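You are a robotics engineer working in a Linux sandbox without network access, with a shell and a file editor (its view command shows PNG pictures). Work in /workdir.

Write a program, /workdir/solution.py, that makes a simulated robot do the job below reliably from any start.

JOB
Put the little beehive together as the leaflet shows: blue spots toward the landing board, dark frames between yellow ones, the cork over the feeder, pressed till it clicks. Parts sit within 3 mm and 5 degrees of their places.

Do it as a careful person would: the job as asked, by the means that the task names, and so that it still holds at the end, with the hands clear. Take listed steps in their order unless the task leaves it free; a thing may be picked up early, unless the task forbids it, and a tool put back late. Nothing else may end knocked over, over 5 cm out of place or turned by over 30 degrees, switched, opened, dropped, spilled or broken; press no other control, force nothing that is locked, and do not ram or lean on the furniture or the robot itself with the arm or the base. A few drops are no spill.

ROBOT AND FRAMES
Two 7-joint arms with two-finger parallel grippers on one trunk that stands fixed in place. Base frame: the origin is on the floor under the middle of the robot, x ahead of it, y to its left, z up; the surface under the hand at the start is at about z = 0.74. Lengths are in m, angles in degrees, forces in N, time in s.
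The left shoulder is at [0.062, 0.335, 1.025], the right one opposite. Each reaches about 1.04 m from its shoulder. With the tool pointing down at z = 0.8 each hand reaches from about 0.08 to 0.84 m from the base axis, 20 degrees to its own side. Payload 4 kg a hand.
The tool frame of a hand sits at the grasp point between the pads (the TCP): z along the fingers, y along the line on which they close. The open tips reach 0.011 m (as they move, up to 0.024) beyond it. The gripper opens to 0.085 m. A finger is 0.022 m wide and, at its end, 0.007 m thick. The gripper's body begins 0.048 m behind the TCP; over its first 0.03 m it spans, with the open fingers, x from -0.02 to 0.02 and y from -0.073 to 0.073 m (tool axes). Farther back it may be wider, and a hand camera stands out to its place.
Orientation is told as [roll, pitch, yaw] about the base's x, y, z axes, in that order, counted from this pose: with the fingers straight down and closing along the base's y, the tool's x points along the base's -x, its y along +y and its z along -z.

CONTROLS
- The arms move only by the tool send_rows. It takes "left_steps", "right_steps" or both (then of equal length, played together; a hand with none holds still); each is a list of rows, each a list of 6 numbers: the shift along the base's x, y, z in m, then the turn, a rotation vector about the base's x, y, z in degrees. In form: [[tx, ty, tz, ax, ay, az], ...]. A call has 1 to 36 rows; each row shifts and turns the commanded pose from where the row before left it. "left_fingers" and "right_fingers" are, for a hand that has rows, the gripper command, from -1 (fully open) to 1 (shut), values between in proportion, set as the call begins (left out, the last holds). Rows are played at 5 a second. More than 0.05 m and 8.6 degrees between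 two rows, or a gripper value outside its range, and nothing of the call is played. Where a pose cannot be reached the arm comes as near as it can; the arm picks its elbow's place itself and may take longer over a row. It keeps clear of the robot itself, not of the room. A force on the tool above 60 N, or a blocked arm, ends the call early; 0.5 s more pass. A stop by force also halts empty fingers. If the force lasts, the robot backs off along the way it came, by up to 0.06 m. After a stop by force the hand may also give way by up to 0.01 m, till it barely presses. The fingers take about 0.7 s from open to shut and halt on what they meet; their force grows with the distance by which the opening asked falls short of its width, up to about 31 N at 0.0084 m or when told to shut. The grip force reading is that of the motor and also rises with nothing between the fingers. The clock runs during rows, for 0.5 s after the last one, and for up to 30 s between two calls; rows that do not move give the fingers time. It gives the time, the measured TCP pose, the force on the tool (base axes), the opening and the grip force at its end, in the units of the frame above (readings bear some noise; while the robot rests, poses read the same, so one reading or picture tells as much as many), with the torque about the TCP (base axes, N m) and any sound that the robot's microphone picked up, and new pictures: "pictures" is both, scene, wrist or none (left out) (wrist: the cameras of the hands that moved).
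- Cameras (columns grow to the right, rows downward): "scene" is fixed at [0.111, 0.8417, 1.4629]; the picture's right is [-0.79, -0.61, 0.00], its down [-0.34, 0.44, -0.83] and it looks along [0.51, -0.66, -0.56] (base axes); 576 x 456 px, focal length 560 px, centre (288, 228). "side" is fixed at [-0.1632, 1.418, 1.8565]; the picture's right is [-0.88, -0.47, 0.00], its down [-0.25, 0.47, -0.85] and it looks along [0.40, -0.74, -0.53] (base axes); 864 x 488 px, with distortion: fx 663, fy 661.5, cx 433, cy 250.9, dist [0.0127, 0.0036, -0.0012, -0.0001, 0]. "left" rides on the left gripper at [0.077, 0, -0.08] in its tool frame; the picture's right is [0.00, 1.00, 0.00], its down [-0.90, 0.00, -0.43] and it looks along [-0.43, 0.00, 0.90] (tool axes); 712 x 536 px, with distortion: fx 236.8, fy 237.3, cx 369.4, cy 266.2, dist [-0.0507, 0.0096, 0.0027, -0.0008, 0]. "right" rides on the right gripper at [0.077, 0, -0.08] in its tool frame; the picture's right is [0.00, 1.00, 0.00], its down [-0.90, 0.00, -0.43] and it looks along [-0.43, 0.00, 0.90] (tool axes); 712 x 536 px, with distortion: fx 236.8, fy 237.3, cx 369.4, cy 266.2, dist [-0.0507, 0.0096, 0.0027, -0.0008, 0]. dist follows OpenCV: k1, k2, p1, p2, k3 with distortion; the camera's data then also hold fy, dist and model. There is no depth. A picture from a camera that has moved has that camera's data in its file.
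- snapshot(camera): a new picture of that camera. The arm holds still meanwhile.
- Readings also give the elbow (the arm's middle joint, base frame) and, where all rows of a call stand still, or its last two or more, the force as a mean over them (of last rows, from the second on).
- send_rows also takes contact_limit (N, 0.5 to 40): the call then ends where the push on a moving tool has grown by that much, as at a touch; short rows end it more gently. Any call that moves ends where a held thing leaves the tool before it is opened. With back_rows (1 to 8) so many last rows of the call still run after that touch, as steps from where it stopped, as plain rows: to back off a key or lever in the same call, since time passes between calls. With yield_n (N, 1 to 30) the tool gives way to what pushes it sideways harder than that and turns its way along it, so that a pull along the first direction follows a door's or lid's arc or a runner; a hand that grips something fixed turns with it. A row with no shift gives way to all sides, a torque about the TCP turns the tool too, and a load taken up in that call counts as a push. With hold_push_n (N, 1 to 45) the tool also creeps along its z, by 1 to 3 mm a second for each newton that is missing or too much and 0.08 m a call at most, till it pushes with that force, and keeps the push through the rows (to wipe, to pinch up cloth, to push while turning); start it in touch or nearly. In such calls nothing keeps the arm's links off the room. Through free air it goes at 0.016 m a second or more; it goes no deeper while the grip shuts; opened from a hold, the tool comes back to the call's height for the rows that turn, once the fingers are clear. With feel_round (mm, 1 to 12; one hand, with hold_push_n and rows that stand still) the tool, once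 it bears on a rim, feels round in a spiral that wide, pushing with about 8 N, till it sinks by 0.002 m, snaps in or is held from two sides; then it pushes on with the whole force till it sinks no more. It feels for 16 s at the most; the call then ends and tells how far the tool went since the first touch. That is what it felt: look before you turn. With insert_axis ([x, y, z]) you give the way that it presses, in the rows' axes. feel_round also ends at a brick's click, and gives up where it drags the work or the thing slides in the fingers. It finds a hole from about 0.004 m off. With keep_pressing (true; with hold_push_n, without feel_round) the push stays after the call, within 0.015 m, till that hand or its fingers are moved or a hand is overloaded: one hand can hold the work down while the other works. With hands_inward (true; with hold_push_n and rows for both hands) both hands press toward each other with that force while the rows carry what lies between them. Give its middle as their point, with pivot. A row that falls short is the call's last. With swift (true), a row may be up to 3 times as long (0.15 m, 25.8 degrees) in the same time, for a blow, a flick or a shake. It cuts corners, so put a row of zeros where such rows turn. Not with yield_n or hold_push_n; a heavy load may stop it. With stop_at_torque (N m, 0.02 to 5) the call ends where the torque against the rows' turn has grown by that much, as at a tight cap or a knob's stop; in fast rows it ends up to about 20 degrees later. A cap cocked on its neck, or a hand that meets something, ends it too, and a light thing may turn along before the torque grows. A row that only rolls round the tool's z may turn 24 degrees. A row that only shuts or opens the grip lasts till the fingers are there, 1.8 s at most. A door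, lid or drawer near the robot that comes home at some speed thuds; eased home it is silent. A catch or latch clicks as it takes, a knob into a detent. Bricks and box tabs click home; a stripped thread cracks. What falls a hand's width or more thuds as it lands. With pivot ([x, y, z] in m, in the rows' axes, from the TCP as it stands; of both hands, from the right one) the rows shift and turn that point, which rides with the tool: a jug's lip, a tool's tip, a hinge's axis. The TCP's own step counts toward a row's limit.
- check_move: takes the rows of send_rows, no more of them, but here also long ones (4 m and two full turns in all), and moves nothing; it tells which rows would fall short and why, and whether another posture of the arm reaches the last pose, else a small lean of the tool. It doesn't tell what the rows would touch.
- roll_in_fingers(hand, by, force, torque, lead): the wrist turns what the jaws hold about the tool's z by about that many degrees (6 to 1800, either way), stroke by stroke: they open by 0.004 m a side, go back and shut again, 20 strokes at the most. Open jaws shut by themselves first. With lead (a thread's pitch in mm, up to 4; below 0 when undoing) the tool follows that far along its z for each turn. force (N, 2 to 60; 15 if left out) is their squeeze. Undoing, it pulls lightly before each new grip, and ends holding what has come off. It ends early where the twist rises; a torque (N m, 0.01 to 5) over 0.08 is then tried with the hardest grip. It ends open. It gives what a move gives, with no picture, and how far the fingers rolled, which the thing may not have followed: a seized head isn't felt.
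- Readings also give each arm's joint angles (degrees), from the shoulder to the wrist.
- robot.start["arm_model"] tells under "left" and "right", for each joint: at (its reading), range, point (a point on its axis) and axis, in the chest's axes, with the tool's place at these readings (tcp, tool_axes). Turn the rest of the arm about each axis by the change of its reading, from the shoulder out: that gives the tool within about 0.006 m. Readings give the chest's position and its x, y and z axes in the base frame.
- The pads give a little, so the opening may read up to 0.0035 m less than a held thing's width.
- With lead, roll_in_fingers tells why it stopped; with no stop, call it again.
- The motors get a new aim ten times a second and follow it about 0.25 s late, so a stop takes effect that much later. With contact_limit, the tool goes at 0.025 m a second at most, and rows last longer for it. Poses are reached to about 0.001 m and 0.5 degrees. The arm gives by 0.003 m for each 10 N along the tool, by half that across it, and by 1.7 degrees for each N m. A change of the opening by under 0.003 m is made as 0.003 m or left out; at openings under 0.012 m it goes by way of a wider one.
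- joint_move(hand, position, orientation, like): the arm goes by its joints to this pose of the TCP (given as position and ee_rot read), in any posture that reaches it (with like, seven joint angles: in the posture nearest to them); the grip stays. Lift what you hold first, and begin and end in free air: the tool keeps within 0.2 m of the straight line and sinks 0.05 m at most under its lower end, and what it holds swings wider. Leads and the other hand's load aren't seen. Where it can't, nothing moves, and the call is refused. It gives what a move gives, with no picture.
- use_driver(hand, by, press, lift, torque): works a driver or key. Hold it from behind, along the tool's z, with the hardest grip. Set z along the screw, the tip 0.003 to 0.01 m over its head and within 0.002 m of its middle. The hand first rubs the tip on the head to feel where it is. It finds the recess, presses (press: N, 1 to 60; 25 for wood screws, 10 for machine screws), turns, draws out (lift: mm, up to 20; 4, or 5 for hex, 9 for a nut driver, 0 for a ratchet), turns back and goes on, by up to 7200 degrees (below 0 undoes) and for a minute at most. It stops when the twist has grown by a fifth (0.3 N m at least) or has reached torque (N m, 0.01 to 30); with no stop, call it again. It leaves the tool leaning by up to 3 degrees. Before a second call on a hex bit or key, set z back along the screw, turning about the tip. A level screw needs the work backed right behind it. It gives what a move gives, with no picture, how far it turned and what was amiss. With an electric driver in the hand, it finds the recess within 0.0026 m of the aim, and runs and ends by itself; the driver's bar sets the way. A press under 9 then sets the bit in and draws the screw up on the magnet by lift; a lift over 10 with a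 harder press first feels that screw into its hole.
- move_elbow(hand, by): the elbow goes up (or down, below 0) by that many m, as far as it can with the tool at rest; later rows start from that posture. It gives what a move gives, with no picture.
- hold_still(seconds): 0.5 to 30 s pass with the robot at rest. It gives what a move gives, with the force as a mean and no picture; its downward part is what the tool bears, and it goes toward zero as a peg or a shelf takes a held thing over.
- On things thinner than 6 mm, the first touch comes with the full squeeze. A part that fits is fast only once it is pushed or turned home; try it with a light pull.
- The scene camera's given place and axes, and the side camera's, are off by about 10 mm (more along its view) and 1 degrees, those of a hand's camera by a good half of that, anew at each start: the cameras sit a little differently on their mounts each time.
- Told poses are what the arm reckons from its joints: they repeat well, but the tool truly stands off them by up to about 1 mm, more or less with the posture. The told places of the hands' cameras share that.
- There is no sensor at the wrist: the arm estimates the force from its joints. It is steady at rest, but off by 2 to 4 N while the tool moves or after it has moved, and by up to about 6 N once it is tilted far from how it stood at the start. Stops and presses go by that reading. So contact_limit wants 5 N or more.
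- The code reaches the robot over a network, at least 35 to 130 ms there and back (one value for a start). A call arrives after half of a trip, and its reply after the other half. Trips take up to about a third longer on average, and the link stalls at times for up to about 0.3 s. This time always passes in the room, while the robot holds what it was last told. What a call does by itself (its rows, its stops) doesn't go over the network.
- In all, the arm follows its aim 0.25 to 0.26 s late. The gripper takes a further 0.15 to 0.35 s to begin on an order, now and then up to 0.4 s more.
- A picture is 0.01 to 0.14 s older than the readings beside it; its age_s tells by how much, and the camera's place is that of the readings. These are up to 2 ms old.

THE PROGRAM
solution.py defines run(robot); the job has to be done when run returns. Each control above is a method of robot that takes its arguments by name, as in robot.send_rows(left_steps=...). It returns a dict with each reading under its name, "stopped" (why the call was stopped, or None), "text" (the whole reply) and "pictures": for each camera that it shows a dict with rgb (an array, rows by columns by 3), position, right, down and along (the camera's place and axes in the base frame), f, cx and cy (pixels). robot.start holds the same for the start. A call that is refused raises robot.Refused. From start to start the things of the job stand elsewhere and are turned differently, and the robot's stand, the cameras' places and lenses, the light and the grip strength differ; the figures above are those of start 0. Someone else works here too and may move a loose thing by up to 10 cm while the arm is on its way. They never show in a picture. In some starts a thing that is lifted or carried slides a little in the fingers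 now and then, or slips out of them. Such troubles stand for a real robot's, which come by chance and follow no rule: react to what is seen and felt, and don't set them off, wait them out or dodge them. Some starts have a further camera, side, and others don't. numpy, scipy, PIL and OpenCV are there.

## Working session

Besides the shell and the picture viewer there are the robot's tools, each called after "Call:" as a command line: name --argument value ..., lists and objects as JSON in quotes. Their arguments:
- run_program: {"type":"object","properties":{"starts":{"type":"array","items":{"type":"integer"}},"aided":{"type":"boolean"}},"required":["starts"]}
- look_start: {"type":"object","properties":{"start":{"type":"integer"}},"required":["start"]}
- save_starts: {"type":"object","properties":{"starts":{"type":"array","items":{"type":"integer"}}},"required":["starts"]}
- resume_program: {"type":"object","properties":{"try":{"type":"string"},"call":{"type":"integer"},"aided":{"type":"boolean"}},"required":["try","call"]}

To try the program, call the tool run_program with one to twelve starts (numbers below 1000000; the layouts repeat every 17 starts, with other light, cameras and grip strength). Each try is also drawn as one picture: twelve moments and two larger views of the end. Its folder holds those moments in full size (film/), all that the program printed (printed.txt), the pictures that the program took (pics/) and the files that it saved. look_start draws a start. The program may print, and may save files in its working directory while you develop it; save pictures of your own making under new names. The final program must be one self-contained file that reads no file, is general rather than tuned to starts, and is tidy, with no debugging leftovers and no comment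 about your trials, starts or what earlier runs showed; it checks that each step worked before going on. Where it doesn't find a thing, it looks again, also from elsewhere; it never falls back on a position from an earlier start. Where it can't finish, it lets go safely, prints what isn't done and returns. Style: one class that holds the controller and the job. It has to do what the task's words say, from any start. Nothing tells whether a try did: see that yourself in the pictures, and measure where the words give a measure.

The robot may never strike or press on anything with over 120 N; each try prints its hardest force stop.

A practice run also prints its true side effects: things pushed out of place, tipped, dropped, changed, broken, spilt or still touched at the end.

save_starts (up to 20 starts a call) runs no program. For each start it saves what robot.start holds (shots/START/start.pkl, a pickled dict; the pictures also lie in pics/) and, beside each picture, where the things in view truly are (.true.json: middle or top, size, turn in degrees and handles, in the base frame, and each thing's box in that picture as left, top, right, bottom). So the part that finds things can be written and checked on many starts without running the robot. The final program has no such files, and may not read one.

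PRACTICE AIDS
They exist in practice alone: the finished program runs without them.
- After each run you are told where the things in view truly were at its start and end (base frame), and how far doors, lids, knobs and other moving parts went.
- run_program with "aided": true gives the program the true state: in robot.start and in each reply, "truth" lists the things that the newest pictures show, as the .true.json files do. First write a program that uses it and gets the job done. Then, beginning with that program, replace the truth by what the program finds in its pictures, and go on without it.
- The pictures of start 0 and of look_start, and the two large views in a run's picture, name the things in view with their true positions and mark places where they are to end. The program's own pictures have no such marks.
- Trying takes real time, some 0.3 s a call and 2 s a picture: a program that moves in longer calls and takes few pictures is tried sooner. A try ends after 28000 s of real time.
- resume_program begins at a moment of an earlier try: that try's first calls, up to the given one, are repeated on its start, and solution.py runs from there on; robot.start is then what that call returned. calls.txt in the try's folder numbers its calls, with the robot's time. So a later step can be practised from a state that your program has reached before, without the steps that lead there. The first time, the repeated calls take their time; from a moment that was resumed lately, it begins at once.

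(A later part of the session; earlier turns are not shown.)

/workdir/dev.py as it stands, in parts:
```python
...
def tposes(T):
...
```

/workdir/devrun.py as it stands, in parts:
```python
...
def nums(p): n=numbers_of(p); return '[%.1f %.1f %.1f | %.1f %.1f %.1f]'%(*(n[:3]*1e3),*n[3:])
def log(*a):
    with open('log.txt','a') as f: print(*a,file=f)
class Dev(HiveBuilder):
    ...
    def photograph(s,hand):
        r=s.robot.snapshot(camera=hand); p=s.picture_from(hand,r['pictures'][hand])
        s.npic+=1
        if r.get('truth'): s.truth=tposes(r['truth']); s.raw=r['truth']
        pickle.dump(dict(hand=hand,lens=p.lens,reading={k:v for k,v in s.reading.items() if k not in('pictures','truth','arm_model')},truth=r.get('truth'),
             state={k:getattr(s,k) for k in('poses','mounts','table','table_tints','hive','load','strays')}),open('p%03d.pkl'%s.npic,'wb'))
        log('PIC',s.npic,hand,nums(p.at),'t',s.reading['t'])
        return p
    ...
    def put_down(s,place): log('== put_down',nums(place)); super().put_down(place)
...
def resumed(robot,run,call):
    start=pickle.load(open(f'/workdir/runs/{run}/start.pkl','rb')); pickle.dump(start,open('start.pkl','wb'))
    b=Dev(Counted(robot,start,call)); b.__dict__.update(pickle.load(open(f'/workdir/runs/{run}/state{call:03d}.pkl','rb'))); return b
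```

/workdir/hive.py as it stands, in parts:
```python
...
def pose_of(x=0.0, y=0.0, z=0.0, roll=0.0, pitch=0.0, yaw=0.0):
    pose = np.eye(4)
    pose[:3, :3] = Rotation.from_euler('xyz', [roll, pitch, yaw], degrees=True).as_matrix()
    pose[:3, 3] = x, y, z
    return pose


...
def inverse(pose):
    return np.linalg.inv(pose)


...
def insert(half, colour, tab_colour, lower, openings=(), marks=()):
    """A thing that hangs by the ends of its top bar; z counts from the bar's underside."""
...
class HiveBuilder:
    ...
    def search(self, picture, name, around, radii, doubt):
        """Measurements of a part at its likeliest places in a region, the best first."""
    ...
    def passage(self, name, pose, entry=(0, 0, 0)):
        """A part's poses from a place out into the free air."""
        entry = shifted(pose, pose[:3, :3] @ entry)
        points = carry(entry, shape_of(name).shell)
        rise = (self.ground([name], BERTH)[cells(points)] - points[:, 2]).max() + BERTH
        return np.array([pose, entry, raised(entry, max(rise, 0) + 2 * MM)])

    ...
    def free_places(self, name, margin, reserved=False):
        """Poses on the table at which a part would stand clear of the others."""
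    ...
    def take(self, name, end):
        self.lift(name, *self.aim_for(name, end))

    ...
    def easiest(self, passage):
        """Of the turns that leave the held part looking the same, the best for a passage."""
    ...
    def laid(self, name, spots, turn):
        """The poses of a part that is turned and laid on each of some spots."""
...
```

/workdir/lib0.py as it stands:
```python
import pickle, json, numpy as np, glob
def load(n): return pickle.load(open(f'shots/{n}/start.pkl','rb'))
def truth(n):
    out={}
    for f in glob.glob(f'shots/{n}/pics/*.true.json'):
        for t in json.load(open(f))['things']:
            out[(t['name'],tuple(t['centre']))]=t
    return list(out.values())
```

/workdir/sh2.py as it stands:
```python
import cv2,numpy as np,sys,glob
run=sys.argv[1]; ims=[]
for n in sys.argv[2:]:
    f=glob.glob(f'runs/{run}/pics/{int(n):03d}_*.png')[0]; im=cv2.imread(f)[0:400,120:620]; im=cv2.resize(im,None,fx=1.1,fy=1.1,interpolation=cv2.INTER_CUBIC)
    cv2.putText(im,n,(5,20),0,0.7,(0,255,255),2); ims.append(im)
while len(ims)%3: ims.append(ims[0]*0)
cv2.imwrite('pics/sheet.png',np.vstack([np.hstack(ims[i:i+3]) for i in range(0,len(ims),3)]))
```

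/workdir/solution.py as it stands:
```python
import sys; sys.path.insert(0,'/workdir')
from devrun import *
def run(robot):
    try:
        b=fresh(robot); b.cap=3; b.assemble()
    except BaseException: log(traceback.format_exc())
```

```bash
cd /workdir; awk '/INSTALL feeder/{f=1} f' runs/036_start60/log.txt | grep -v "^PIC" | cut -c1-210 | head -110
```

```text
=== INSTALL feeder  (call 75)
  send l 13 0.026000000000000002  [368.4 -9.5 884.2 | 0.1 0.0 -179.7] F [0.2, 0.1, -0.4] g 0.026 J [39, 31, -12, 98, 8, 52, -55]  
  look feeder True g 0.72 s 0.85 chg [0.5 0.2 0.0 | 0.0 0.0 -0.3] err [0.0 1.3 -0.2 | 0.0 0.0 -0.2]
== lift feeder left cost 0.0 w 8 [0.0 0.0 33.9 | 0.0 0.0 90.0] lean 0
  send l 2 None  [368.5 -8.5 874.0 | 0.0 -0.1 179.7] F [0.6, -1.4, -0.3] g 0.026 J [39, 32, -12, 98, 8, 51, -54]  
  send l 14 None {'contact_limit': 8} [368.1 -7.9 848.6 | 0.0 -0.1 179.7] F [-0.2, -0.5, 0.5] g 0.026 J [40, 34, -12, 100, 9, 47, -55]  
  send l 3 0  [368.1 -7.9 848.8 | 0.0 -0.1 179.7] F [-0.3, -0.3, 0.8] g 0.0081 J [40, 34, -12, 100, 9, 47, -55]  
  send l 9 None  [369.1 -8.8 929.4 | 0.0 -0.1 179.7] F [0.4, -1.4, -1.8] g 0.0081 J [39, 28, -13, 94, 7, 59, -53]  
  send l 20 None  [634.5 135.8 983.3 | -0.1 0.2 -172.6] F [0.0, -1.9, -0.3] g 0.0081 J [16, 45, -8, 52, 6, 84, -29]  
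  look body True g 0.90 s 0.83 chg [-0.1 -0.2 0.0 | 0.0 0.0 -0.0] err [-0.1 -2.1 -0.2 | 0.0 0.0 0.4]
  held feeder chg [0.0 0.0 0.0 | 0.0 0.0 0.0] err [0.0 1.4 -1.6 | -0.2 -0.1 0.4]
  send l 2 None  [634.8 135.5 978.0 | -0.1 0.2 -172.6] F [-0.5, -1.4, -1.6] g 0.0081 J [16, 45, -8, 52, 6, 83, -29]  
  send l 87 None {'contact_limit': 5} [634.4 135.7 874.9 | -0.1 0.2 -172.6] F [1.3, -1.1, 0.8] g 0.0081 J [15, 49, -7, 64, 6, 68, -30]  
  LOWER high 0.2
  send l 3 0.015099999999999999  [634.6 135.7 875.1 | 0.0 -0.3 -172.6] F [-0.3, -0.6, 0.7] g 0.0152 J [15, 49, -7, 63, 6, 68, -30]  
  send l 5 None  [635.5 135.9 912.5 | 0.1 -0.3 -172.6] F [0.9, 0.8, -0.4] g 0.0152 J [15, 47, -7, 60, 6, 74, -29]  
  send l 4 None  [587.7 135.6 954.0 | 0.1 -0.2 -172.6] F [-0.4, -0.9, 0.2] g 0.0152 J [16, 39, -8, 68, 5, 74, -31]  
  send l 5 None  [539.5 232.0 954.3 | 0.1 -0.3 -172.6] F [0.3, -2.4, -0.6] g 0.0152 J [6, 29, -8, 85, 4, 66, -22]  
  CHECK feeder True g 0.66 s 0.96 off 0.9 0.1 allowed 3 err [-0.4 1.8 -0.9 | 0.5 -0.8 0.4]
=== INSTALL excluder  (call 94)
  send l 11 0.026000000000000002  [370.0 -94.8 885.4 | 0.2 0.0 -179.4] F [-0.1, -0.5, 1.3] g 0.026 J [47, 38, -12, 83, 8, 59, -61]  
  look excluder True g 0.83 s 0.94 chg [1.1 1.6 0.0 | 0.0 0.0 -0.5] err [-0.4 1.1 -0.2 | 0.0 0.0 -0.1]
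== lift excluder left cost 0.0 w 8 [0.0 0.0 33.9 | 0.0 0.0 90.0] lean 0
  send l 2 None  [368.6 -93.2 876.1 | 0.2 0.0 -179.9] F [0.9, 0.6, 0.8] g 0.026 J [47, 39, -12, 85, 9, 57, -61]  
  send l 15 None {'contact_limit': 8} [368.4 -93.8 850.4 | 0.2 0.0 -179.9] F [0.1, -1.1, 1.8] g 0.026 J [47, 41, -11, 86, 9, 54, -61]  
  send l 3 0  [368.6 -93.8 850.0 | 0.0 -0.1 -179.8] F [0.0, -0.3, 0.9] g 0.0081 J [47, 41, -11, 86, 9, 54, -61]  
  send l 9 None  [368.7 -93.3 930.6 | 0.0 -0.1 -179.8] F [-0.1, 0.1, 0.0] g 0.0081 J [47, 35, -12, 80, 8, 66, -60]  
  send l 22 None  [631.0 161.7 983.5 | -0.1 0.0 -172.5] F [-0.2, -1.4, -0.2] g 0.0081 J [13, 43, -8, 55, 6, 82, -27]  
  look body True g 0.93 s 0.90 chg [0.2 0.1 0.0 | 0.0 0.0 -0.1] err [0.7 -1.8 -0.2 | 0.0 0.0 0.4]
  held excluder chg [0.0 0.0 -0.0 | 0.0 0.0 -0.0] err [-1.1 1.2 -0.4 | -0.0 -0.1 -0.5]
  send l 2 None  [630.9 162.0 978.8 | -0.1 0.0 -172.4] F [-0.3, -0.2, -0.8] g 0.0081 J [13, 43, -8, 56, 6, 82, -27]  
  send l 87 None {'contact_limit': 5} [631.1 161.4 876.0 | 0.0 0.1 -172.6] F [1.2, -2.6, -0.5] g 0.0081 J [13, 47, -8, 67, 6, 66, -28]  
  LOWER high 1.3
  send l 3 0.015099999999999999  [631.1 161.8 876.0 | 0.0 0.1 -172.5] F [0.9, -1.3, -0.1] g 0.0152 J [13, 47, -8, 67, 6, 66, -28]  
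  send l 5 None  [630.3 161.8 910.9 | 0.1 0.1 -172.5] F [0.4, -1.3, -0.6] g 0.0152 J [13, 45, -8, 64, 6, 71, -27]  
  send l 4 None  [581.8 161.5 950.9 | 0.1 0.1 -172.5] F [2.5, 0.3, 0.2] g 0.0152 J [13, 37, -8, 72, 5, 71, -29]  
  send l 5 None  [582.3 66.0 950.3 | 0.0 0.1 -172.5] F [1.2, -1.1, 0.6] g 0.0152 J [23, 42, -8, 62, 5, 76, -38]  
  CHECK excluder True g 0.81 s 0.91 off 0.9 0.1 allowed 3 err [-0.1 1.7 -1.1 | 1.0 -0.3 0.5]
=== INSTALL honey frame 1  (call 113)
  send l 10 0.026000000000000002  [370.0 -136.7 884.5 | -0.3 0.0 -179.7] F [0.1, -0.5, -0.2] g 0.026 J [51, 43, -10, 75, 8, 64, -62]  
  look honey frame 1 True g 0.77 s 0.94 chg [1.4 0.5 0.0 | 0.0 0.0 -0.1] err [-0.1 0.2 -0.2 | 0.0 0.0 0.0]
== lift honey frame 1 left cost 0.0 w 8 [0.0 0.0 33.9 | 0.0 0.0 90.0] lean 0
  send l 2 None  [369.6 -134.6 874.5 | 0.1 0.0 -179.7] F [1.9, -1.3, -0.4] g 0.026 J [51, 43, -10, 76, 8, 61, -62]  
  send l 14 None {'contact_limit': 8} [369.6 -134.5 849.4 | 0.0 0.0 -179.7] F [-0.1, -0.6, 0.1] g 0.026 J [51, 45, -10, 78, 8, 58, -62]  
  send l 3 0  [369.6 -134.5 849.6 | 0.0 0.0 179.8] F [0.2, -0.4, 0.9] g 0.0081 J [51, 45, -10, 78, 8, 58, -62]  
  send l 9 None  [369.4 -134.7 931.3 | 0.0 0.0 179.8] F [0.0, -2.0, -1.9] g 0.0081 J [51, 40, -10, 72, 7, 70, -61]  
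  send l 27 None  [614.9 279.5 985.8 | -0.1 -0.2 -172.5] F [-0.8, -1.0, -0.5] g 0.0081 J [2, 37, -5, 66, 3, 78, -15]  
  look body True g 0.92 s 0.90 chg [0.1 0.6 0.0 | 0.0 0.0 -0.1] err [0.2 -1.5 -0.2 | 0.0 0.0 0.5]
  held honey frame 1 chg [0.0 0.0 0.0 | -0.0 0.0 0.0] err [-0.4 0.3 -0.1 | 0.2 -0.1 -0.5]
  send l 2 None  [616.1 279.8 980.8 | -0.1 -0.2 -172.5] F [1.7, -1.5, 1.1] g 0.0081 J [2, 37, -5, 66, 3, 77, -15]  
  send l 89 None {'contact_limit': 5} [616.7 279.4 875.0 | -0.1 -0.3 -172.5] F [0.6, 0.1, 0.0] g 0.0081 J [2, 43, -5, 76, 4, 62, -15]  
  LOWER high 0.3
  send l 3 0.015099999999999999  [616.8 279.0 875.1 | 0.0 -0.2 -172.5] F [1.8, -1.8, 1.3] g 0.0149 J [2, 43, -5, 76, 4, 62, -15]  
  send l 5 None  [617.0 278.8 912.7 | -0.1 -0.2 -172.5] F [1.1, -1.8, -0.4] g 0.0152 J [2, 40, -5, 73, 4, 67, -15]  
  send l 4 None  [568.8 278.6 954.5 | -0.1 -0.2 -172.5] F [1.5, 0.1, -0.3] g 0.0152 J [2, 32, -5, 80, 3, 68, -16]  
  send l 5 None  [569.0 181.9 914.1 | -0.2 -0.2 -172.5] F [1.8, -0.6, 0.8] g 0.0152 J [13, 37, -5, 80, 4, 64, -26]  
  CHECK honey frame 1 True g 0.89 s 0.91 off 0.5 0.0 allowed 3 err [-0.2 0.9 -0.5 | 0.1 -0.6 -0.4]
=== INSTALL honey frame 2  (call 132)
  send l 8 0.026000000000000002  [368.4 33.3 885.4 | 0.0 0.2 -179.9] F [2.3, -0.1, -0.1] g 0.0264 J [38, 27, -9, 104, 6, 49, -49]  
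  look honey frame 2 True g 0.95 s 0.94 chg [0.2 -0.4 0.0 | 0.0 0.0 -0.2] err [-0.0 1.3 -0.2 | 0.0 0.0 -0.2]
== lift honey frame 2 left cost 0.0 w 8 [0.0 0.0 33.9 | 0.0 0.0 90.0] lean 0
  send l 2 None  [369.0 33.2 875.7 | 0.0 0.1 179.6] F [-1.3, 0.2, 1.6] g 0.0264 J [37, 28, -9, 104, 6, 48, -49]  
  send l 14 None {'contact_limit': 8} [369.1 33.3 850.0 | 0.0 0.1 179.7] F [1.0, -0.6, 1.9] g 0.0264 J [37, 31, -10, 106, 8, 44, -50]  
  send l 3 0  [369.0 33.3 850.1 | 0.0 0.2 179.7] F [0.6, -0.7, 2.6] g 0.0081 J [37, 31, -10, 106, 8, 43, -50]  
  send l 9 None  [369.7 33.7 932.7 | 0.1 0.2 179.6] F [-0.4, 0.4, -1.4] g 0.0081 J [36, 24, -11, 100, 5, 57, -48]  
  send l 19 None  [628.5 187.1 986.7 | 0.1 0.0 -172.5] F [-0.7, -0.9, -0.6] g 0.0081 J [12, 41, -4, 58, 2, 81, -23]  
  look body True g 0.90 s 0.90 chg [0.0 0.2 0.0 | 0.0 0.0 -0.0] err [1.1 -1.2 -0.2 | 0.0 0.0 -0.4]
  held honey frame 2 chg [0.0 0.0 0.0 | -0.0 0.0 -0.0] err [-0.9 0.6 -0.2 | 0.0 0.1 -0.5]
  send l 2 None  [627.4 186.6 981.4 | 0.1 0.0 -172.5] F [-0.1, -1.3, -1.7] g 0.0081 J [12, 41, -4, 58, 2, 80, -23]  
  send l 89 None {'contact_limit': 5} [628.1 186.9 876.0 | 0.1 0.0 -172.5] F [0.1, -1.9, -0.7] g 0.0081 J [12, 46, -4, 69, 3, 65, -23]  
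  LOWER high 1.3
  send l 3 0.015099999999999999  [628.1 186.9 876.0 | 0.1 0.0 -172.5] F [0.1, -2.1, -0.1] g 0.0152 J [12, 46, -4, 69, 3, 65, -23]  
  send l 5 None  [627.9 187.2 911.1 | 0.1 0.0 -172.5] F [1.7, -0.6, 0.3] g 0.0155 J [12, 44, -4, 66, 3, 70, -23]  
  send l 4 None  [580.0 186.9 951.2 | 0.1 0.1 -172.5] F [0.2, -1.3, 0.2] g 0.0152 J [13, 36, -4, 74, 2, 70, -24]  
  send l 5 None  [579.1 90.9 951.6 | 0.0 0.0 -172.5] F [0.9, -0.7, -1.1] g 0.0152 J [23, 40, -4, 66, 3, 74, -34]  
  CHECK honey frame 2 True g 0.85 s 0.94 off 0.8 0.4 allowed 3 err [-0.0 1.9 0.5 | 1.8 -0.8 -0.1]
=== INSTALL brood frame 1  (call 151)
  send l 11 0.026000000000000002  [370.0 -178.1 885.0 | -0.3 -0.2 -179.5] F [1.4, -0.5, 1.8] g 0.0264 J [55, 47, -6, 65, 5, 68, -62]  
  look brood frame 1 True g 0.86 s 0.94 chg [1.2 1.9 0.0 | 0.0 0.0 -0.0] err [0.2 1.7 -0.2 | 0.0 0.0 0.1]
== lift brood frame 1 left cost 0.0 w 8 [0.0 0.0 33.9 | 0.0 0.0 90.0] lean 0
  send l 2 None  [368.5 -176.9 875.4 | 0.0 -0.1 -179.9] F [0.1, -1.3, 1.1] g 0.0264 J [55, 47, -7, 67, 5, 66, -62]  
  send l 14 None {'contact_limit': 8} [368.4 -176.9 849.3 | -0.1 -0.1 -179.9] F [-0.7, -1.6, 1.1] g 0.0264 J [55, 49, -6, 69, 5, 63, -62]  
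  send l 3 0  [368.4 -176.9 849.5 | -0.1 -0.1 -179.9] F [-1.0, -1.6, 1.3] g 0.0081 J [55, 49, -6, 69, 5, 63, -62]  
  send l 9 None  [368.7 -176.5 932.1 | 0.0 -0.1 -179.9] F [-0.2, 0.9, -1.6] g 0.0081 J [56, 44, -6, 62, 5, 74, -62]  
  send l 27 None  [619.1 249.5 985.1 | 0.0 -0.2 -172.6] F [0.0, -0.9, -0.2] g 0.0081 J [7, 38, -1, 64, 1, 79, -16]  
  look body True g 0.97 s 0.90 chg [0.2 0.2 0.0 | 0.0 0.0 0.1] err [1.0 -1.2 -0.2 | 0.0 0.0 -0.3]
  held brood frame 1 chg [0.1 0.0 -2.4 | -0.0 -0.0 0.0] err [-0.3 1.1 -0.2 | 0.2 -0.0 0.4]
  send l 2 None  [619.3 249.6 983.2 | 0.0 -0.2 -172.1] F [-0.9, -0.5, 0.8] g 0.0081 J [8, 38, -1, 64, 1, 78, -16]  
  send l 89 None {'contact_limit': 5} [619.3 249.4 877.5 | 0.0 -0.2 -172.1] F [-0.2, -2.4, -0.2] g 0.0081 J [8, 43, -1, 74, 1, 63, -16]  
  LOWER high 0.4
  send l 3 0.015099999999999999  [619.3 249.4 877.4 | 0.0 -0.2 -172.1] F [-0.2, -2.3, 0.1] g 0.0152 J [8, 43, -1, 74, 1, 63, -16]  
  send l 5 None  [619.1 249.1 914.8 | 0.0 -0.2 -172.1] F [-0.6, -1.2, -0.3] g 0.0152 J [8, 41, -1, 71, 1, 68, -16]  
  send l 4 None  [570.8 249.8 916.7 | 0.0 -0.1 -172.1] F [0.5, -0.7, 0.4] g 0.0152 J [8, 35, -1, 83, 1, 63, -17]  
  send l 5 None  [570.4 153.3 915.9 | -0.1 -0.2 -172.1] F [0.3, -1.1, 0.6] g 0.0152 J [17, 38, -3, 77, 2, 65, -28]  
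  CHECK brood frame 1 True g 0.86 s 0.91 off 0.2 0.3 allowed 3 err [-0.1 1.9 -0.1 | 0.4 -0.2 0.0]
=== INSTALL brood frame 2  (call 170)
  send l 9 0.026000000000000002  [369.0 -53.5 885.6 | -0.1 -0.1 -179.3] F [-1.5, -0.5, 0.6] g 0.026 J [47, 34, -6, 91, 4, 56, -55]  
  look brood frame 2 True g 0.97 s 0.94 chg [1.0 0.9 0.0 | 0.0 0.0 -0.5] err [-0.0 1.6 -0.2 | 0.0 0.0 0.0]
== lift brood frame 2 left cost 0.0 w 8 [0.0 0.0 33.9 | 0.0 0.0 90.0] lean 0
  send l 2 None  [368.6 -51.9 875.3 | 0.0 0.0 179.9] F [0.4, -0.6, 0.4] g 0.026 J [47, 35, -6, 92, 4, 54, -54]  
  send l 14 None {'contact_limit': 8} [368.6 -51.8 849.4 | 0.0 -0.1 179.9] F [0.2, -0.5, -0.1] g 0.026 J [47, 37, -6, 93, 4, 50, -55]  
  send l 3 0  [368.6 -51.8 849.4 | 0.0 0.0 179.9] F [0.3, -0.9, -0.5] g 0.0081 J [47, 37, -6, 93, 4, 50, -55]  
  send l 9 None  [368.5 -51.9 932.5 | 0.0 0.0 179.9] F [0.0, -1.9, -0.6] g 0.0081 J [47, 31, -6, 87, 4, 62, -54]  
  send l 22 None  [623.7 218.7 985.7 | -0.1 0.0 -172.6] F [-0.5, -1.2, -0.2] g 0.0081 J [11, 39, 0, 61, 0, 80, -18]  
  look body True g 0.95 s 0.90 chg [0.4 0.2 0.0 | 0.0 0.0 -0.2] err [1.1 -1.2 -0.2 | 0.0 0.0 -0.5]
  held brood frame 2 chg [0.0 0.0 0.0 | -0.0 0.0 0.0] err [-0.1 1.3 -0.2 | -0.0 -0.1 0.4]
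  send l 2 None  [624.4 217.6 981.4 | -0.1 0.0 -172.6] F [0.1, -1.5, 1.2] g 0.0081 J [11, 39, 0, 62, 0, 79, -18]  
  send l 89 None {'contact_limit': 5} [624.1 217.4 876.2 | -0.1 0.0 -172.6] F [-0.3, -1.0, 0.5] g 0.0081 J [11, 44, 0, 72, 0, 64, -18]  
  send l 5 None {'contact_limit': 5} [624.4 218.0 874.3 | 0.2 -0.1 -172.3] F [0.2, 0.3, 1.7] g 0.0081 J [11, 44, 0, 72, 0, 63, -18] stopped in row 4 (left hand): the force on the tool changed by as much as was 
  LOWER high -0.4
```

```bash
cd /workdir; cat > probe.py <<'E'
import sys; sys.path.insert(0,'/workdir')
from devrun import *
def run(robot):
    s=robot.start
    r=robot.hold_still(seconds=0.5); r2=robot.snapshot(camera='left')
    at=pose_of(*r['left_position'],*r['left_ee_rot']); log('hand',nums(at),r['left_finger_gap'],r['left_grip_force'],r['left_force'])
    for t in r2['truth']:
        if any(k in t['name'] for k in('excluder','body','feeder')): log({k:t[k] for k in t if k not in('box',)})
    T=tposes(r2['truth']); log('in hand',nums(inverse(at)@T['excluder']),'in body',nums(inverse(T['body'])@T['excluder']))
    log('feeder in body',nums(inverse(T['body'])@T['feeder']))
E
cp probe.py solution.py; cat dev.py | head -34
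```

```text
from hive import *
import hive,pickle,glob,os
from lib0 import load,truth
np.set_printoptions(precision=3,suppress=True,linewidth=200)
NM={'hive floor':'floor','floor slide':'slide','hive body':'body','hive feeder':'feeder','queen excluder':'excluder','honey frame':'honey frame','brood frame':'brood frame','inner cover':'cover','feed cork':'cork','hive roof':'roof'}
INS=('feeder','excluder','honey frame','brood frame')
def tposes(T):
    out={}
    for t in sorted(T,key=lambda t:-t['centre'][1]):
        if t['name'] not in NM: continue
        k=NM[t['name']]; P=pose_of(*t['centre'][:2],t['foot_top_z'][0],yaw=t['yaw'])
        if k=='floor': P=P@pose_of(.0185)
        if k=='slide': P=P@pose_of(0,.0236)
        if k in INS: P=raised(P,.068 if 'frame' in k else .066)
        if 'frame' in k: k+=' 2' if k+' 1' in out else ' 1'
        out[k]=P
    return out
def start_truth(n):
    P=tposes(truth(n)); f=P['feeder']; P['rack']=pose_of(f[0,3],f[1,3]-.063,.74,yaw=-90); return P
def overlay(b,pic,poses,scale=2,doubt=RESTING):
    im=cv2.resize((255*(pic.lens['rgb'][...,::-1]/255.)**.8).astype(np.uint8),None,fx=scale,fy=scale,interpolation=cv2.INTER_CUBIC)
    old=b.poses; b.poses=dict(poses)
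    for n,p in poses.items():
        e=b.edge_matches(pic,n,p,p,doubt,2)
        if e is None: continue
        for u,f,er in zip(e.pixels,e.found,e.errors):
            col=(0,0,255) if not f else (0,255,0) if abs(er)<.8 else (255,0,255)
            cv2.circle(im,tuple(np.round(((u+.5)*scale-.5)*16).astype(int)),14,col,-1,cv2.LINE_AA,4)
    b.poses=old
    return np.ascontiguousarray(im[::-1,::-1])
def montage(ims,cols,name):
    h,w=ims[0].shape[:2]; ims=[cv2.resize(i,(w,h)) for i in ims]
    while len(ims)%cols: ims.append(np.zeros_like(ims[0]))
    cv2.imwrite(name,np.vstack([np.hstack(ims[i:i+cols]) for i in range(0,len(ims),cols)]))
```

Call:
resume_program --try "035_start60" --call 138 --aided true

```text
start 60: the program ran to its end; ended at 325 s after 2 calls; force stops 0; side effects: hive grid is still touched; picture: runs/037_start60/film.png
truly, at the start (base frame, m): hive floor middle [0.62, 0.201, 0.756], turned -83.0 degrees; floor slide middle [0.395, 0.185, 0.752], turned -3.0 degrees; hive body middle [0.362, 0.449, 0.791], turned -88.0 degrees; honey frame middle [0.37, 0.033, 0.793], turned -90.0 degrees; brood frame middle [0.37, -0.052, 0.793], turned -90.0 degrees; brood frame middle [0.37, -0.177, 0.793], turned -90.0 degrees; honey frame middle [0.37, -0.135, 0.793], turned -90.0 degrees; queen excluder middle [0.37, -0.093, 0.794], turned -90.0 degrees; hive feeder middle [0.37, -0.009, 0.794], turned -90.0 degrees; inner cover middle [0.562, -0.08, 0.755], turned -94.0 degrees; hive roof middle [0.558, 0.591, 0.778], turned -96.0 degrees; feed cork middle [0.504, -0.262, 0.752], turned 15.0 degrees
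truly, at the end (base frame, m): hive floor middle [0.627, 0.225, 0.756], turned -82.0 degrees; floor slide middle [0.606, 0.203, 0.757], turned -82.0 degrees; hive body middle [0.63, 0.206, 0.818], turned -82.0 degrees; honey frame middle [0.37, 0.033, 0.793], turned -90.0 degrees; brood frame middle [0.37, -0.052, 0.793], turned -90.0 degrees; brood frame middle [0.37, -0.177, 0.793], turned -90.0 degrees; honey frame middle [0.37, -0.135, 0.793], turned -90.0 degrees; queen excluder middle [0.635, 0.163, 0.92], turned -82.0 degrees; hive feeder middle [0.64, 0.135, 0.819], turned -82.0 degrees; inner cover middle [0.562, -0.08, 0.755], turned -94.0 degrees; hive roof middle [0.558, 0.591, 0.778], turned -96.0 degrees; feed cork middle [0.504, -0.262, 0.752], turned 15.0 degrees; leaflet middle [0.829, 0.448, 0.873], turned -92.0 degrees; copper boiler middle [0.41, -0.84, 0.775], turned -90.0 degrees; copper column middle [0.55, -0.785, 0.765], turned -90.0 degrees
```

```bash
cd /workdir; cat runs/037_start60/log.txt | cut -c1-600
```

```text
hand [634.6 162.4 982.7 | 0.1 -0.1 -172.0] 0.0081 23.1 [0.7, -1.2, 0.2]
{'name': 'hive body', 'centre': [0.63, 0.206, 0.818], 'size': [0.21, 0.128, 0.103], 'yaw': -82.0, 'tilt': 0, 'foot_top_z': [0.767, 0.87]}
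{'name': 'queen excluder', 'centre': [0.635, 0.163, 0.92], 'size': [0.01, 0.114, 0.088], 'yaw': -82.0, 'tilt': 0, 'foot_top_z': [0.876, 0.964]}
{'name': 'hive feeder', 'centre': [0.64, 0.135, 0.819], 'size': [0.032, 0.114, 0.088], 'yaw': -82.0, 'tilt': 0, 'foot_top_z': [0.775, 0.863]}
in hand [-0.6 -0.6 -40.7 | 0.1 0.1 90.0] in body [43.3 -1.0 175.0 | 0.0 0.0 0.0]
feeder in body [71.7 0.0 74.0 | 0.0 0.0 0.0]
```

Call:
resume_program --try "035_start60" --call 140 --aided true

```text
start 60: the program ran to its end; ended at 334 s after 2 calls; force stops 0; side effects: hive grid is still touched; picture: runs/038_start60/film.png
truly, at the start (base frame, m): hive floor middle [0.62, 0.201, 0.756], turned -83.0 degrees; floor slide middle [0.395, 0.185, 0.752], turned -3.0 degrees; hive body middle [0.362, 0.449, 0.791], turned -88.0 degrees; honey frame middle [0.37, 0.033, 0.793], turned -90.0 degrees; brood frame middle [0.37, -0.052, 0.793], turned -90.0 degrees; brood frame middle [0.37, -0.177, 0.793], turned -90.0 degrees; honey frame middle [0.37, -0.135, 0.793], turned -90.0 degrees; queen excluder middle [0.37, -0.093, 0.794], turned -90.0 degrees; hive feeder middle [0.37, -0.009, 0.794], turned -90.0 degrees; inner cover middle [0.562, -0.08, 0.755], turned -94.0 degrees; hive roof middle [0.558, 0.591, 0.778], turned -96.0 degrees; feed cork middle [0.504, -0.262, 0.752], turned 15.0 degrees
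truly, at the end (base frame, m): hive floor middle [0.627, 0.225, 0.756], turned -82.0 degrees; floor slide middle [0.606, 0.203, 0.757], turned -82.0 degrees; hive body middle [0.63, 0.206, 0.818], turned -82.0 degrees; honey frame middle [0.37, 0.033, 0.793], turned -90.0 degrees; brood frame middle [0.37, -0.052, 0.793], turned -90.0 degrees; brood frame middle [0.37, -0.177, 0.793], turned -90.0 degrees; honey frame middle [0.37, -0.135, 0.793], turned -90.0 degrees; queen excluder middle [0.634, 0.163, 0.884], turned -82.0 degrees; hive feeder middle [0.64, 0.135, 0.819], turned -82.0 degrees; inner cover middle [0.562, -0.08, 0.755], turned -94.0 degrees; hive roof middle [0.558, 0.591, 0.778], turned -96.0 degrees; feed cork middle [0.504, -0.262, 0.752], turned 15.0 degrees; leaflet middle [0.829, 0.448, 0.873], turned -92.0 degrees; copper boiler middle [0.41, -0.84, 0.775], turned -90.0 degrees; copper column middle [0.55, -0.785, 0.765], turned -90.0 degrees
```

Call:
resume_program --try "035_start60" --call 154 --aided true

```text
start 60: the program ran to its end; ended at 356 s after 2 calls; force stops 0; side effects: hive grid is still touched; picture: runs/039_start60/film.png
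truly, at the start (base frame, m): hive floor middle [0.62, 0.201, 0.756], turned -83.0 degrees; floor slide middle [0.395, 0.185, 0.752], turned -3.0 degrees; hive body middle [0.362, 0.449, 0.791], turned -88.0 degrees; honey frame middle [0.37, 0.033, 0.793], turned -90.0 degrees; brood frame middle [0.37, -0.052, 0.793], turned -90.0 degrees; brood frame middle [0.37, -0.177, 0.793], turned -90.0 degrees; honey frame middle [0.37, -0.135, 0.793], turned -90.0 degrees; queen excluder middle [0.37, -0.093, 0.794], turned -90.0 degrees; hive feeder middle [0.37, -0.009, 0.794], turned -90.0 degrees; inner cover middle [0.562, -0.08, 0.755], turned -94.0 degrees; hive roof middle [0.558, 0.591, 0.778], turned -96.0 degrees; feed cork middle [0.504, -0.262, 0.752], turned 15.0 degrees
truly, at the end (base frame, m): hive floor middle [0.627, 0.225, 0.756], turned -82.0 degrees; floor slide middle [0.606, 0.203, 0.757], turned -82.0 degrees; hive body middle [0.629, 0.206, 0.818], turned -82.0 degrees; honey frame middle [0.37, 0.033, 0.793], turned -90.0 degrees; brood frame middle [0.37, -0.052, 0.793], turned -90.0 degrees; brood frame middle [0.37, -0.177, 0.793], turned -90.0 degrees; honey frame middle [0.37, -0.135, 0.793], turned -90.0 degrees; queen excluder middle [0.631, 0.16, 0.881], turned -82.0 degrees; hive feeder middle [0.638, 0.135, 0.819], turned -82.0 degrees; inner cover middle [0.562, -0.08, 0.755], turned -94.0 degrees; hive roof middle [0.558, 0.591, 0.778], turned -96.0 degrees; feed cork middle [0.504, -0.262, 0.752], turned 15.0 degrees; leaflet middle [0.829, 0.448, 0.873], turned -92.0 degrees; copper boiler middle [0.41, -0.84, 0.775], turned -90.0 degrees; copper column middle [0.55, -0.785, 0.765], turned -90.0 degrees
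```

```bash
cd /workdir; cat runs/03[89]_start60/log.txt | cut -c1-600; ls runs/038_start60/pics | tail -4
```

```text
hand [633.9 162.4 946.9 | 0.0 0.2 -172.5] 0.0081 23.1 [1.2, -1.1, 0.5]
{'name': 'hive body', 'centre': [0.63, 0.206, 0.818], 'size': [0.21, 0.128, 0.103], 'yaw': -82.0, 'tilt': 0, 'foot_top_z': [0.767, 0.87]}
{'name': 'queen excluder', 'centre': [0.634, 0.163, 0.884], 'size': [0.01, 0.114, 0.088], 'yaw': -82.0, 'tilt': 1, 'foot_top_z': [0.839, 0.929]}
{'name': 'hive feeder', 'centre': [0.64, 0.135, 0.819], 'size': [0.032, 0.114, 0.088], 'yaw': -82.0, 'tilt': 0, 'foot_top_z': [0.775, 0.863]}
in hand [-0.0 -0.6 -41.9 | -0.2 0.0 90.5] in body [43.1 -2.0 138.0 | 0.0 0.0 0.0]
feeder in body [71.7 0.0 74.0 | 0.0 0.0 0.0]
hand [633.5 160.8 943.5 | 0.1 0.0 -172.3] 0.0081 23.0 [2.6, -0.3, 0.6]
{'name': 'hive body', 'centre': [0.629, 0.206, 0.818], 'size': [0.21, 0.128, 0.103], 'yaw': -82.0, 'tilt': 0, 'foot_top_z': [0.767, 0.87]}
{'name': 'queen excluder', 'centre': [0.631, 0.16, 0.881], 'size': [0.01, 0.114, 0.088], 'yaw': -82.0, 'tilt': 4, 'foot_top_z': [0.833, 0.93]}
{'name': 'hive feeder', 'centre': [0.638, 0.135, 0.819], 'size': [0.032, 0.114, 0.088], 'yaw': -82.0, 'tilt': 0, 'foot_top_z': [0.775, 0.863]}
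in hand [2.6 0.4 -44.5 | 0.0 0.1 90.3] in body [45.8 -4.4 132.0 | 0.0 0.0 0.0]
feeder in body [71.6 -1.0 74.0 | 0.0 0.0 0.0]
172_left.json
172_left.png
```

```bash
cd /workdir; cat > t_catch.py <<'E'
import glob,re,collections
st=collections.defaultdict(list); slid=collections.defaultdict(list)
for f in sorted(glob.glob('runs/0[23]*/log.txt')):
    name=None; zs=[]; last=''
    for l in open(f):
        m=re.match(r'  held (.*) chg \[(.*?)\|',l)
        if m:
            name=m.group(1).rstrip(' 12'); zs=[]; last=l.strip()
            z=float(m.group(2).split()[2])
            if z<-1.5: slid[name].append((f[5:16],z,l.strip()[-45:]))
        if name and "contact_limit': 5" in l:
            zs.append((float(re.search(r'\[\S+ \S+ (\S+) \|',l).group(1)),'stopped' in l))
        if l.startswith('  LOWER') and name:
            st[name].append((f[5:16],len(zs),round(zs[0][0]-zs[-1][0]) if zs else 0,l.split()[-1],last[-45:])); name=None
for k,v in st.items():
    print(k,len(v),'caught',sum(x[2]>3 for x in v))
    if k in('excluder','feeder'):
        for x in v:
            if x[2]>3: print('    ',x)
for k,v in slid.items():
    print('SLID',k)
    for x in v: print('    ',x)
E
python t_catch.py
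```

```text
body True 14 caught 0
feeder True 15 caught 2
excluder True 9 caught 2
honey frame 1 True 6 caught 1
honey frame 2 True 5 caught 1
brood frame 1 True 5 caught 1
brood frame 2 True 5 caught 0
cover True 7 caught 1
cork True 4 caught 0
roof True 4 caught 0
slide True 2 caught 0
body 16 caught 0
feeder 24 caught 3
     ('024_start33', 2, 4, '0.7', '.0 -0.0 0.0] err [0.4 -0.1 0.9 | 0.1 0.2 0.2]')
     ('024_start37', 5, 28, '0.1', '0.0 -0.0] err [-0.5 -0.0 -0.6 | -0.1 0.2 0.3]')
     ('025_start45', 38, 9, '4.3', '.0 0.0 0.0] err [0.0 0.6 0.7 | -0.1 0.0 -0.2]')
excluder 17 caught 6
     ('024_start33', 2, 6, '-3.8', '0 0.0 -0.0] err [0.1 -0.0 -3.8 | 0.0 0.1 0.3]')
     ('027_start43', 3, 64, '-0.2', '0 0.0 -0.0] err [0.5 1.6 -0.5 | -0.0 0.1 0.0]')
     ('028_start46', 4, 66, '0.7', '.0 0.0 0.0] err [-0.2 0.6 0.9 | 0.3 -0.1 0.5]')
     ('028_start47', 2, 6, '-3.5', '0.0 -0.0] err [-0.8 0.2 -3.6 | -0.1 -0.2 0.1]')
     ('028_start49', 7, 66, '-1.2', '0 0.0 0.0] err [0.5 -0.2 -0.8 | 0.0 0.3 -0.5]')
     ('033_start53', 4, 66, '0.3', '0.0 0.0 0.0] err [0.3 0.9 0.8 | 0.2 0.0 -0.3]')
honey frame 23 caught 3
brood frame 25 caught 3
cover 11 caught 0
cork 11 caught 2
roof 11 caught 2
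SLID excluder True
     ('020_start23', -1.7, '-0.0 0.0] err [1.0 -0.8 -3.9 | -4.5 -0.0 0.6]')
     ('022_start33', -2.4, '9 0.1 -0.3] err [0.2 0.1 3.6 | 2.9 -0.0 -0.6]')
SLID feeder True
     ('020_start24', -2.3, ' -0.1 0.0] err [0.9 0.2 -2.3 | -0.6 -0.2 0.3]')
     ('020_start28', -1.8, '-0.2 -0.1] err [-1.4 0.2 0.8 | -1.5 -0.0 0.3]')
     ('023_start29', -2.1, '7 0.0 -0.0] err [0.2 0.8 -3.2 | 0.8 0.0 -0.0]')
SLID honey frame 2 True
     ('020_start26', -1.7, '.9 0.0 0.1] err [-0.5 1.5 1.2 | -0.9 0.1 0.2]')
SLID brood frame 1 True
     ('020_start28', -3.7, ' 0.3 0.0 0.0] err [0.0 0.9 1.3 | 0.1 0.0 0.1]')
     ('023_start31', -1.6, '-0.0 0.0] err [0.2 1.4 -1.8 | -3.3 -0.1 -0.3]')
SLID honey frame 1 True
     ('022_start29', -3.9, '6 0.2 -0.2] err [0.9 -2.0 0.5 | 0.5 0.4 -0.2]')
SLID slide True
     ('022_start30', -12.7, '0.2 -0.0] err [-0.1 -2.0 7.0 | -6.6 -0.2 0.4]')
     ('022_start33', -2.7, ' 0.1 0.0] err [-0.1 -0.0 -2.7 | -2.0 0.0 0.1]')
     ('022_start33', -4.8, ' 0.2 -0.4] err [-0.2 -1.4 2.3 | -1.8 0.1 0.5]')
SLID body True
     ('022_start30', -2.2, ' 0.1 0.1] err [-0.6 -0.2 1.0 | -0.5 0.5 -0.0]')
     ('022_start31', -2.1, '-0.1 0.2] err [-0.2 -1.4 0.2 | -0.6 -0.1 0.5]')
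     ('022_start33', -6.2, '8 0.1 0.1] err [-0.3 -1.6 0.7 | -1.0 0.0 0.3]')
SLID cover True
     ('022_start42', -4.2, '0 -0.1 -0.0] err [0.2 0.3 0.2 | 0.1 -0.3 0.4]')
SLID brood frame 2 True
     ('023_start30', -3.7, ' -0.0 -0.0] err [-0.1 1.5 1.4 | 0.4 -0.0 0.4]')
SLID cover
     ('024_start33', -3.4, '.0 0.0 0.1] err [0.1 -0.2 0.7 | -0.1 0.1 0.0]')
     ('036_start60', -5.1, ' -0.0 0.1] err [0.1 -0.7 1.3 | 0.2 -0.1 -0.3]')
SLID slide
     ('024_start33', -4.7, '.1 -0.0] err [-0.3 -0.6 1.6 | -3.4 -0.3 -0.1]')
     ('025_start45', -5.8, '-0.0 -0.0] err [0.2 -0.7 1.7 | -3.2 -0.0 0.3]')
     ('025_start45', -3.6, '-0.0 0.0] err [-0.5 -0.1 1.5 | -2.0 0.2 -0.1]')
     ('025_start45', -2.7, ' 0.1 -0.1] err [-0.4 2.0 5.8 | 0.7 -0.2 -0.3]')
     ('030_start50', -3.1, '6 0.0 -0.1] err [0.1 0.0 -3.1 | -2.8 0.2 0.2]')
     ('033_start53', -4.7, ' 0.0 0.1] err [-0.3 -0.9 2.6 | -2.9 0.0 -0.3]')
     ('033_start55', -7.3, ' 0.0 -0.0] err [-0.7 -1.3 5.8 | -6.0 0.0 0.4]')
SLID feeder
     ('024_start33', -2.2, '.0 -0.0 0.0] err [0.4 -0.1 0.9 | 0.1 0.2 0.2]')
     ('028_start46', -4.3, ' -0.0 0.0] err [0.3 -0.7 -3.9 | 0.1 -0.3 0.3]')
     ('030_start50', -4.6, ' 0.0 0.0] err [0.0 -0.2 2.2 | -0.3 -0.1 -0.2]')
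     ('033_start52', -7.1, ' -0.0 0.0] err [0.3 -0.5 -0.9 | -0.1 0.1 0.4]')
SLID excluder
     ('024_start33', -7.1, '0 0.0 -0.0] err [0.1 -0.0 -3.8 | 0.0 0.1 0.3]')
     ('024_start37', -3.4, '0 0.0 0.0] err [-0.7 0.6 -4.4 | 0.3 0.1 -0.3]')
     ('028_start47', -4.4, '0.0 -0.0] err [-0.8 0.2 -3.6 | -0.1 -0.2 0.1]')
     ('030_start50', -7.0, '0.0 -0.0] err [0.6 -0.2 -0.9 | -0.1 0.2 -0.0]')
SLID brood frame
     ('024_start33', -4.7, ' 0.0 -0.0] err [0.2 -0.3 -4.3 | 0.1 0.3 -0.0]')
     ('024_start33', -2.0, ' 0.0 -0.0] err [-0.1 0.5 -3.0 | -0.1 0.1 0.2]')
     ('028_start46', -4.6, ' -0.0 0.0] err [0.2 -1.0 0.8 | -0.1 -0.4 0.4]')
     ('036_start60', -2.4, ' -0.0 0.0] err [-0.3 1.1 -0.2 | 0.2 -0.0 0.4]')
SLID body
     ('024_start37', -2.3, '.0 -0.1] err [-0.0 -0.2 -0.3 | -0.1 -0.2 0.3]')
     ('028_start46', -2.1, ' 0.0 0.0] err [13.1 0.7 -0.3 | -0.0 -0.1 0.1]')
     ('036_start60', -10.8, '0.1 -0.1] err [0.0 -2.1 -1.1 | -0.1 -0.1 0.2]')
SLID honey frame
     ('028_start47', -4.7, '-0.0 0.0] err [-0.3 -0.9 -5.3 | 0.3 -0.1 0.0]')
     ('033_start52', -3.9, '0 -0.0 0.0] err [0.7 0.2 1.6 | -0.0 0.1 -0.4]')
```

```bash
cd /workdir; awk '$2>700 && $4=="snapshot"{printf "%s@%d ",$1,$2}' runs/035_start60/calls.txt; echo; ls runs/035_start60/pics/*.png | sed 's/.*\///; s/_left.png/l/; s/_right.png/r/' | sort -n | tail -100 | tr '\n' ' '
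```

```text
374@700 376@702 378@705 381@711 383@713 385@714 387@715 389@716 391@718 393@719 395@720 397@741 399@743 401@745 403@747 408@763 412@773 418@784 420@785 422@786 424@788 426@789 428@791 430@792 432@793 434@826 436@828 438@829 440@831 442@832 444@833 446@834 448@836 450@860 452@862 454@864 456@865 465@890 467@891 469@892 471@893 473@894 475@896 477@897 479@899 481@930 483@931 485@932 487@934 489@935 491@937 493@938 495@940 497@963 499@965 501@967 503@968 508@988 513@1003 515@1004 517@1005 519@1007 521@1008 523@1010 525@1012 527@1013 529@1030 531@1032 533@1034 535@1035 540@1051 543@1061 724@1314 849@1493 999@1708 1245@2051 1247@2054 1249@2056 1251@2058 1254@2065 1256@2067 1258@2068 1260@2070 1262@2071 1264@2072 1266@2074 1268@2075 1270@2111 1272@2113 1274@2114 1276@2115 1278@2117 1280@2118 1282@2120 1284@2121 1286@2140 1288@2142 1290@2144 1292@2146 1297@2165 
416l 418l 420l 424l 426l 428l 430l 432l 434l 436l 438l 440l 442l 444l 446l 452l 456l 462l 464l 466l 468l 470l 472l 474l 476l 479l 481l 483l 485l 487l 489l 491l 493l 495l 497l 499l 501l 511l 513l 515l 517l 519l 521l 523l 525l 528l 530l 532l 534l 536l 538l 540l 542l 544l 546l 548l 550l 556l 561l 563l 565l 567l 569l 571l 573l 575l 577l 579l 581l 584l 589l 592l 777l 905l 1057l 1307l 1309l 1311l 1313l 1316l 1318l 1320l 1322l 1324l 1326l 1328l 1330l 1332l 1334l 1336l 1338l 1340l 1342l 1344l 1346l 1348l 1350l 1353l 1355l 1360l 
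```

```bash
cd /workdir; python sh2.py 035_start60 452 456 556 584 589 592 777 905 1057
```

```text
(no output)
```

View /workdir/pics/sheet.png

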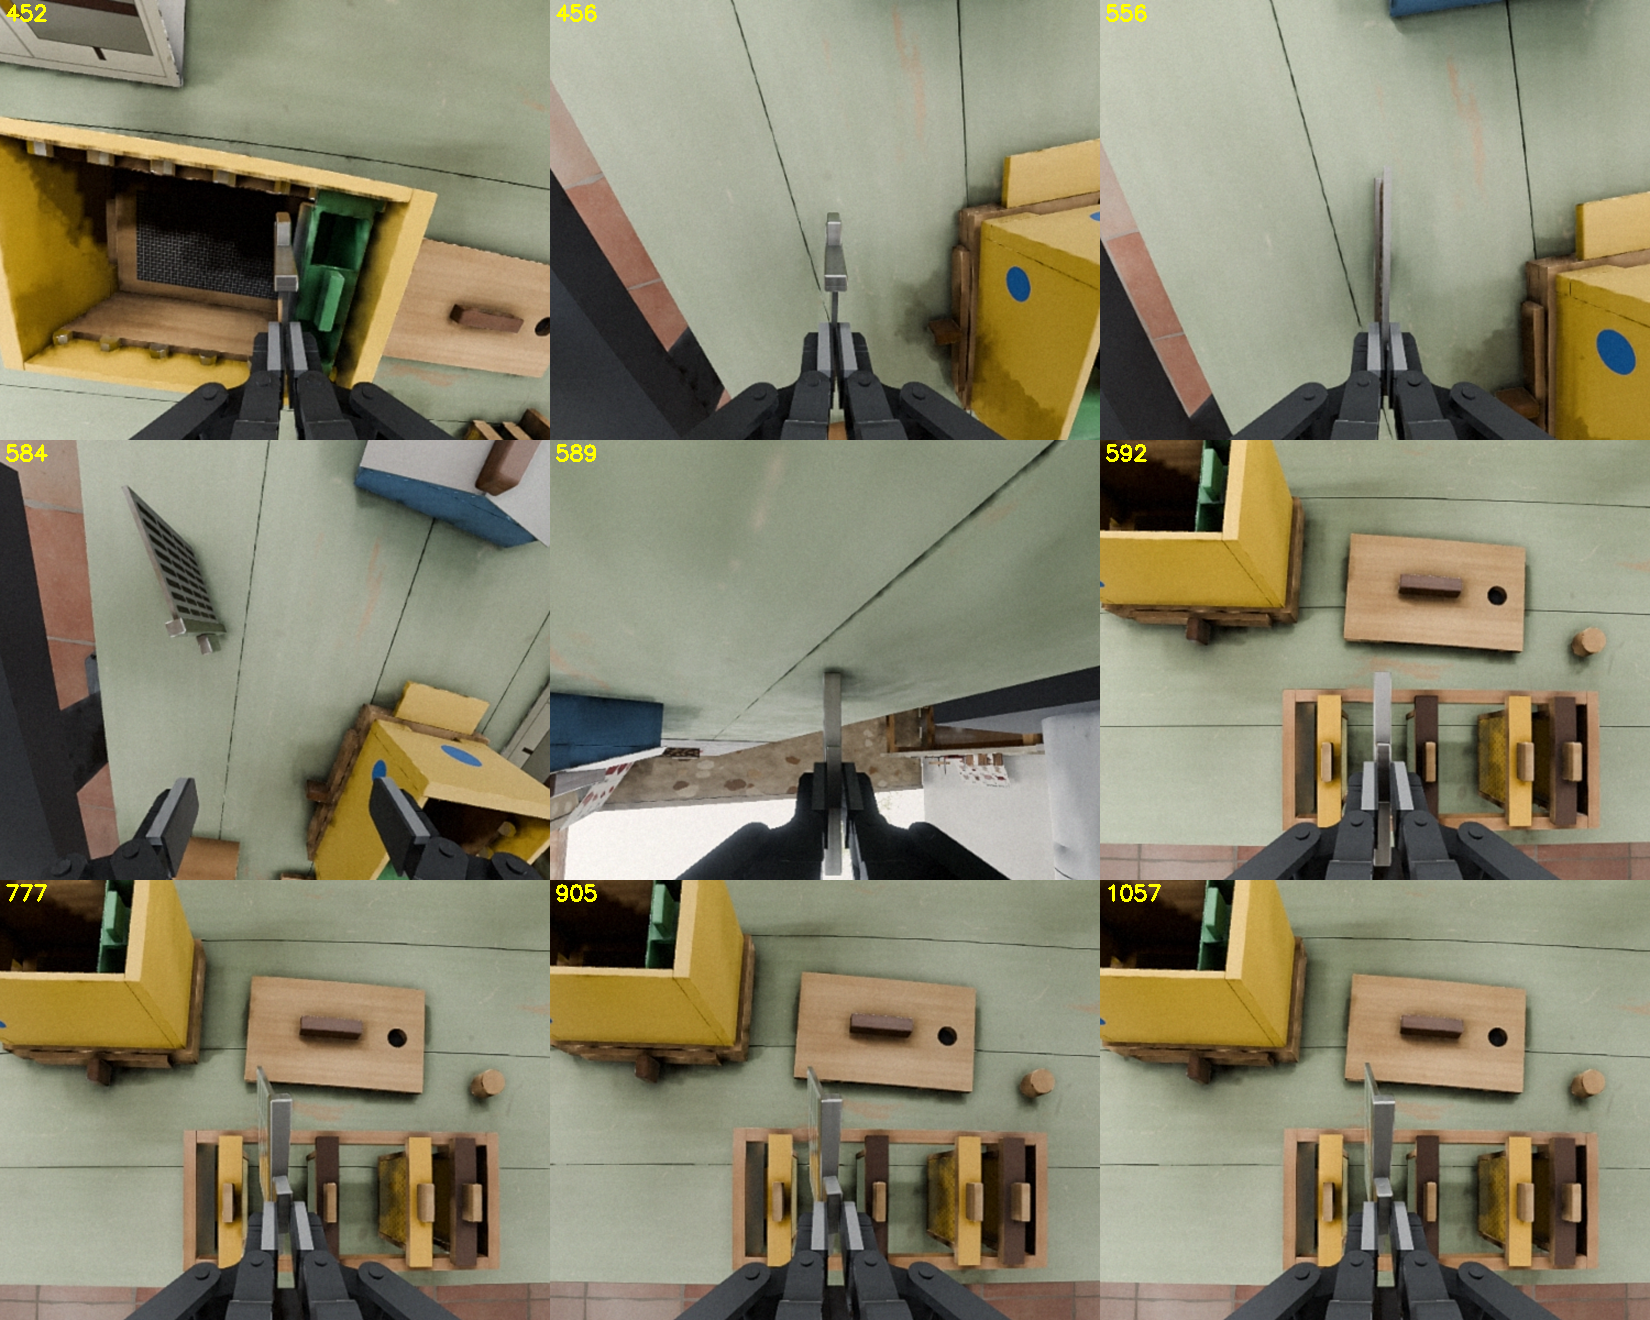

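```bash
cd /workdir; cat > solution.py <<'E'
import sys; sys.path.insert(0,'/workdir')
from devrun import *
def run(robot):
    try:
        b=resumed(robot,'036_start60',94); name='excluder'
        for k,(swing,side) in enumerate(((0,0),(0,0),(4,0),(-8,0),(0,1),(3,-1.5),(0,2.5))):
            spots=[s for s in b.free_places(name,.06) if .4<s[0,3]<.55 and .3<s[1,3]<.5]
            place=b.laid(name,[spots[b.random.integers(len(spots))]],np.eye(4))[0]
            b.take(name,b.passage(name,place)); place=place@b.easiest(b.passage(name,place))
            b.put_down(place@pose_of(roll=swing,pitch=side))
            b.poses[name]=place
            b.robot.hold_still(seconds=2); b.photograph('left')
            t=[t for t in b.raw if 'excl' in t['name']]; log('RESULT',swing,side,t and (t[0]['tilt'],t[0]['centre']),nums(place))
            if not t or t[0]['tilt']>5: break
    except BaseException: log(traceback.format_exc())
E
```

```text
(no output)
```

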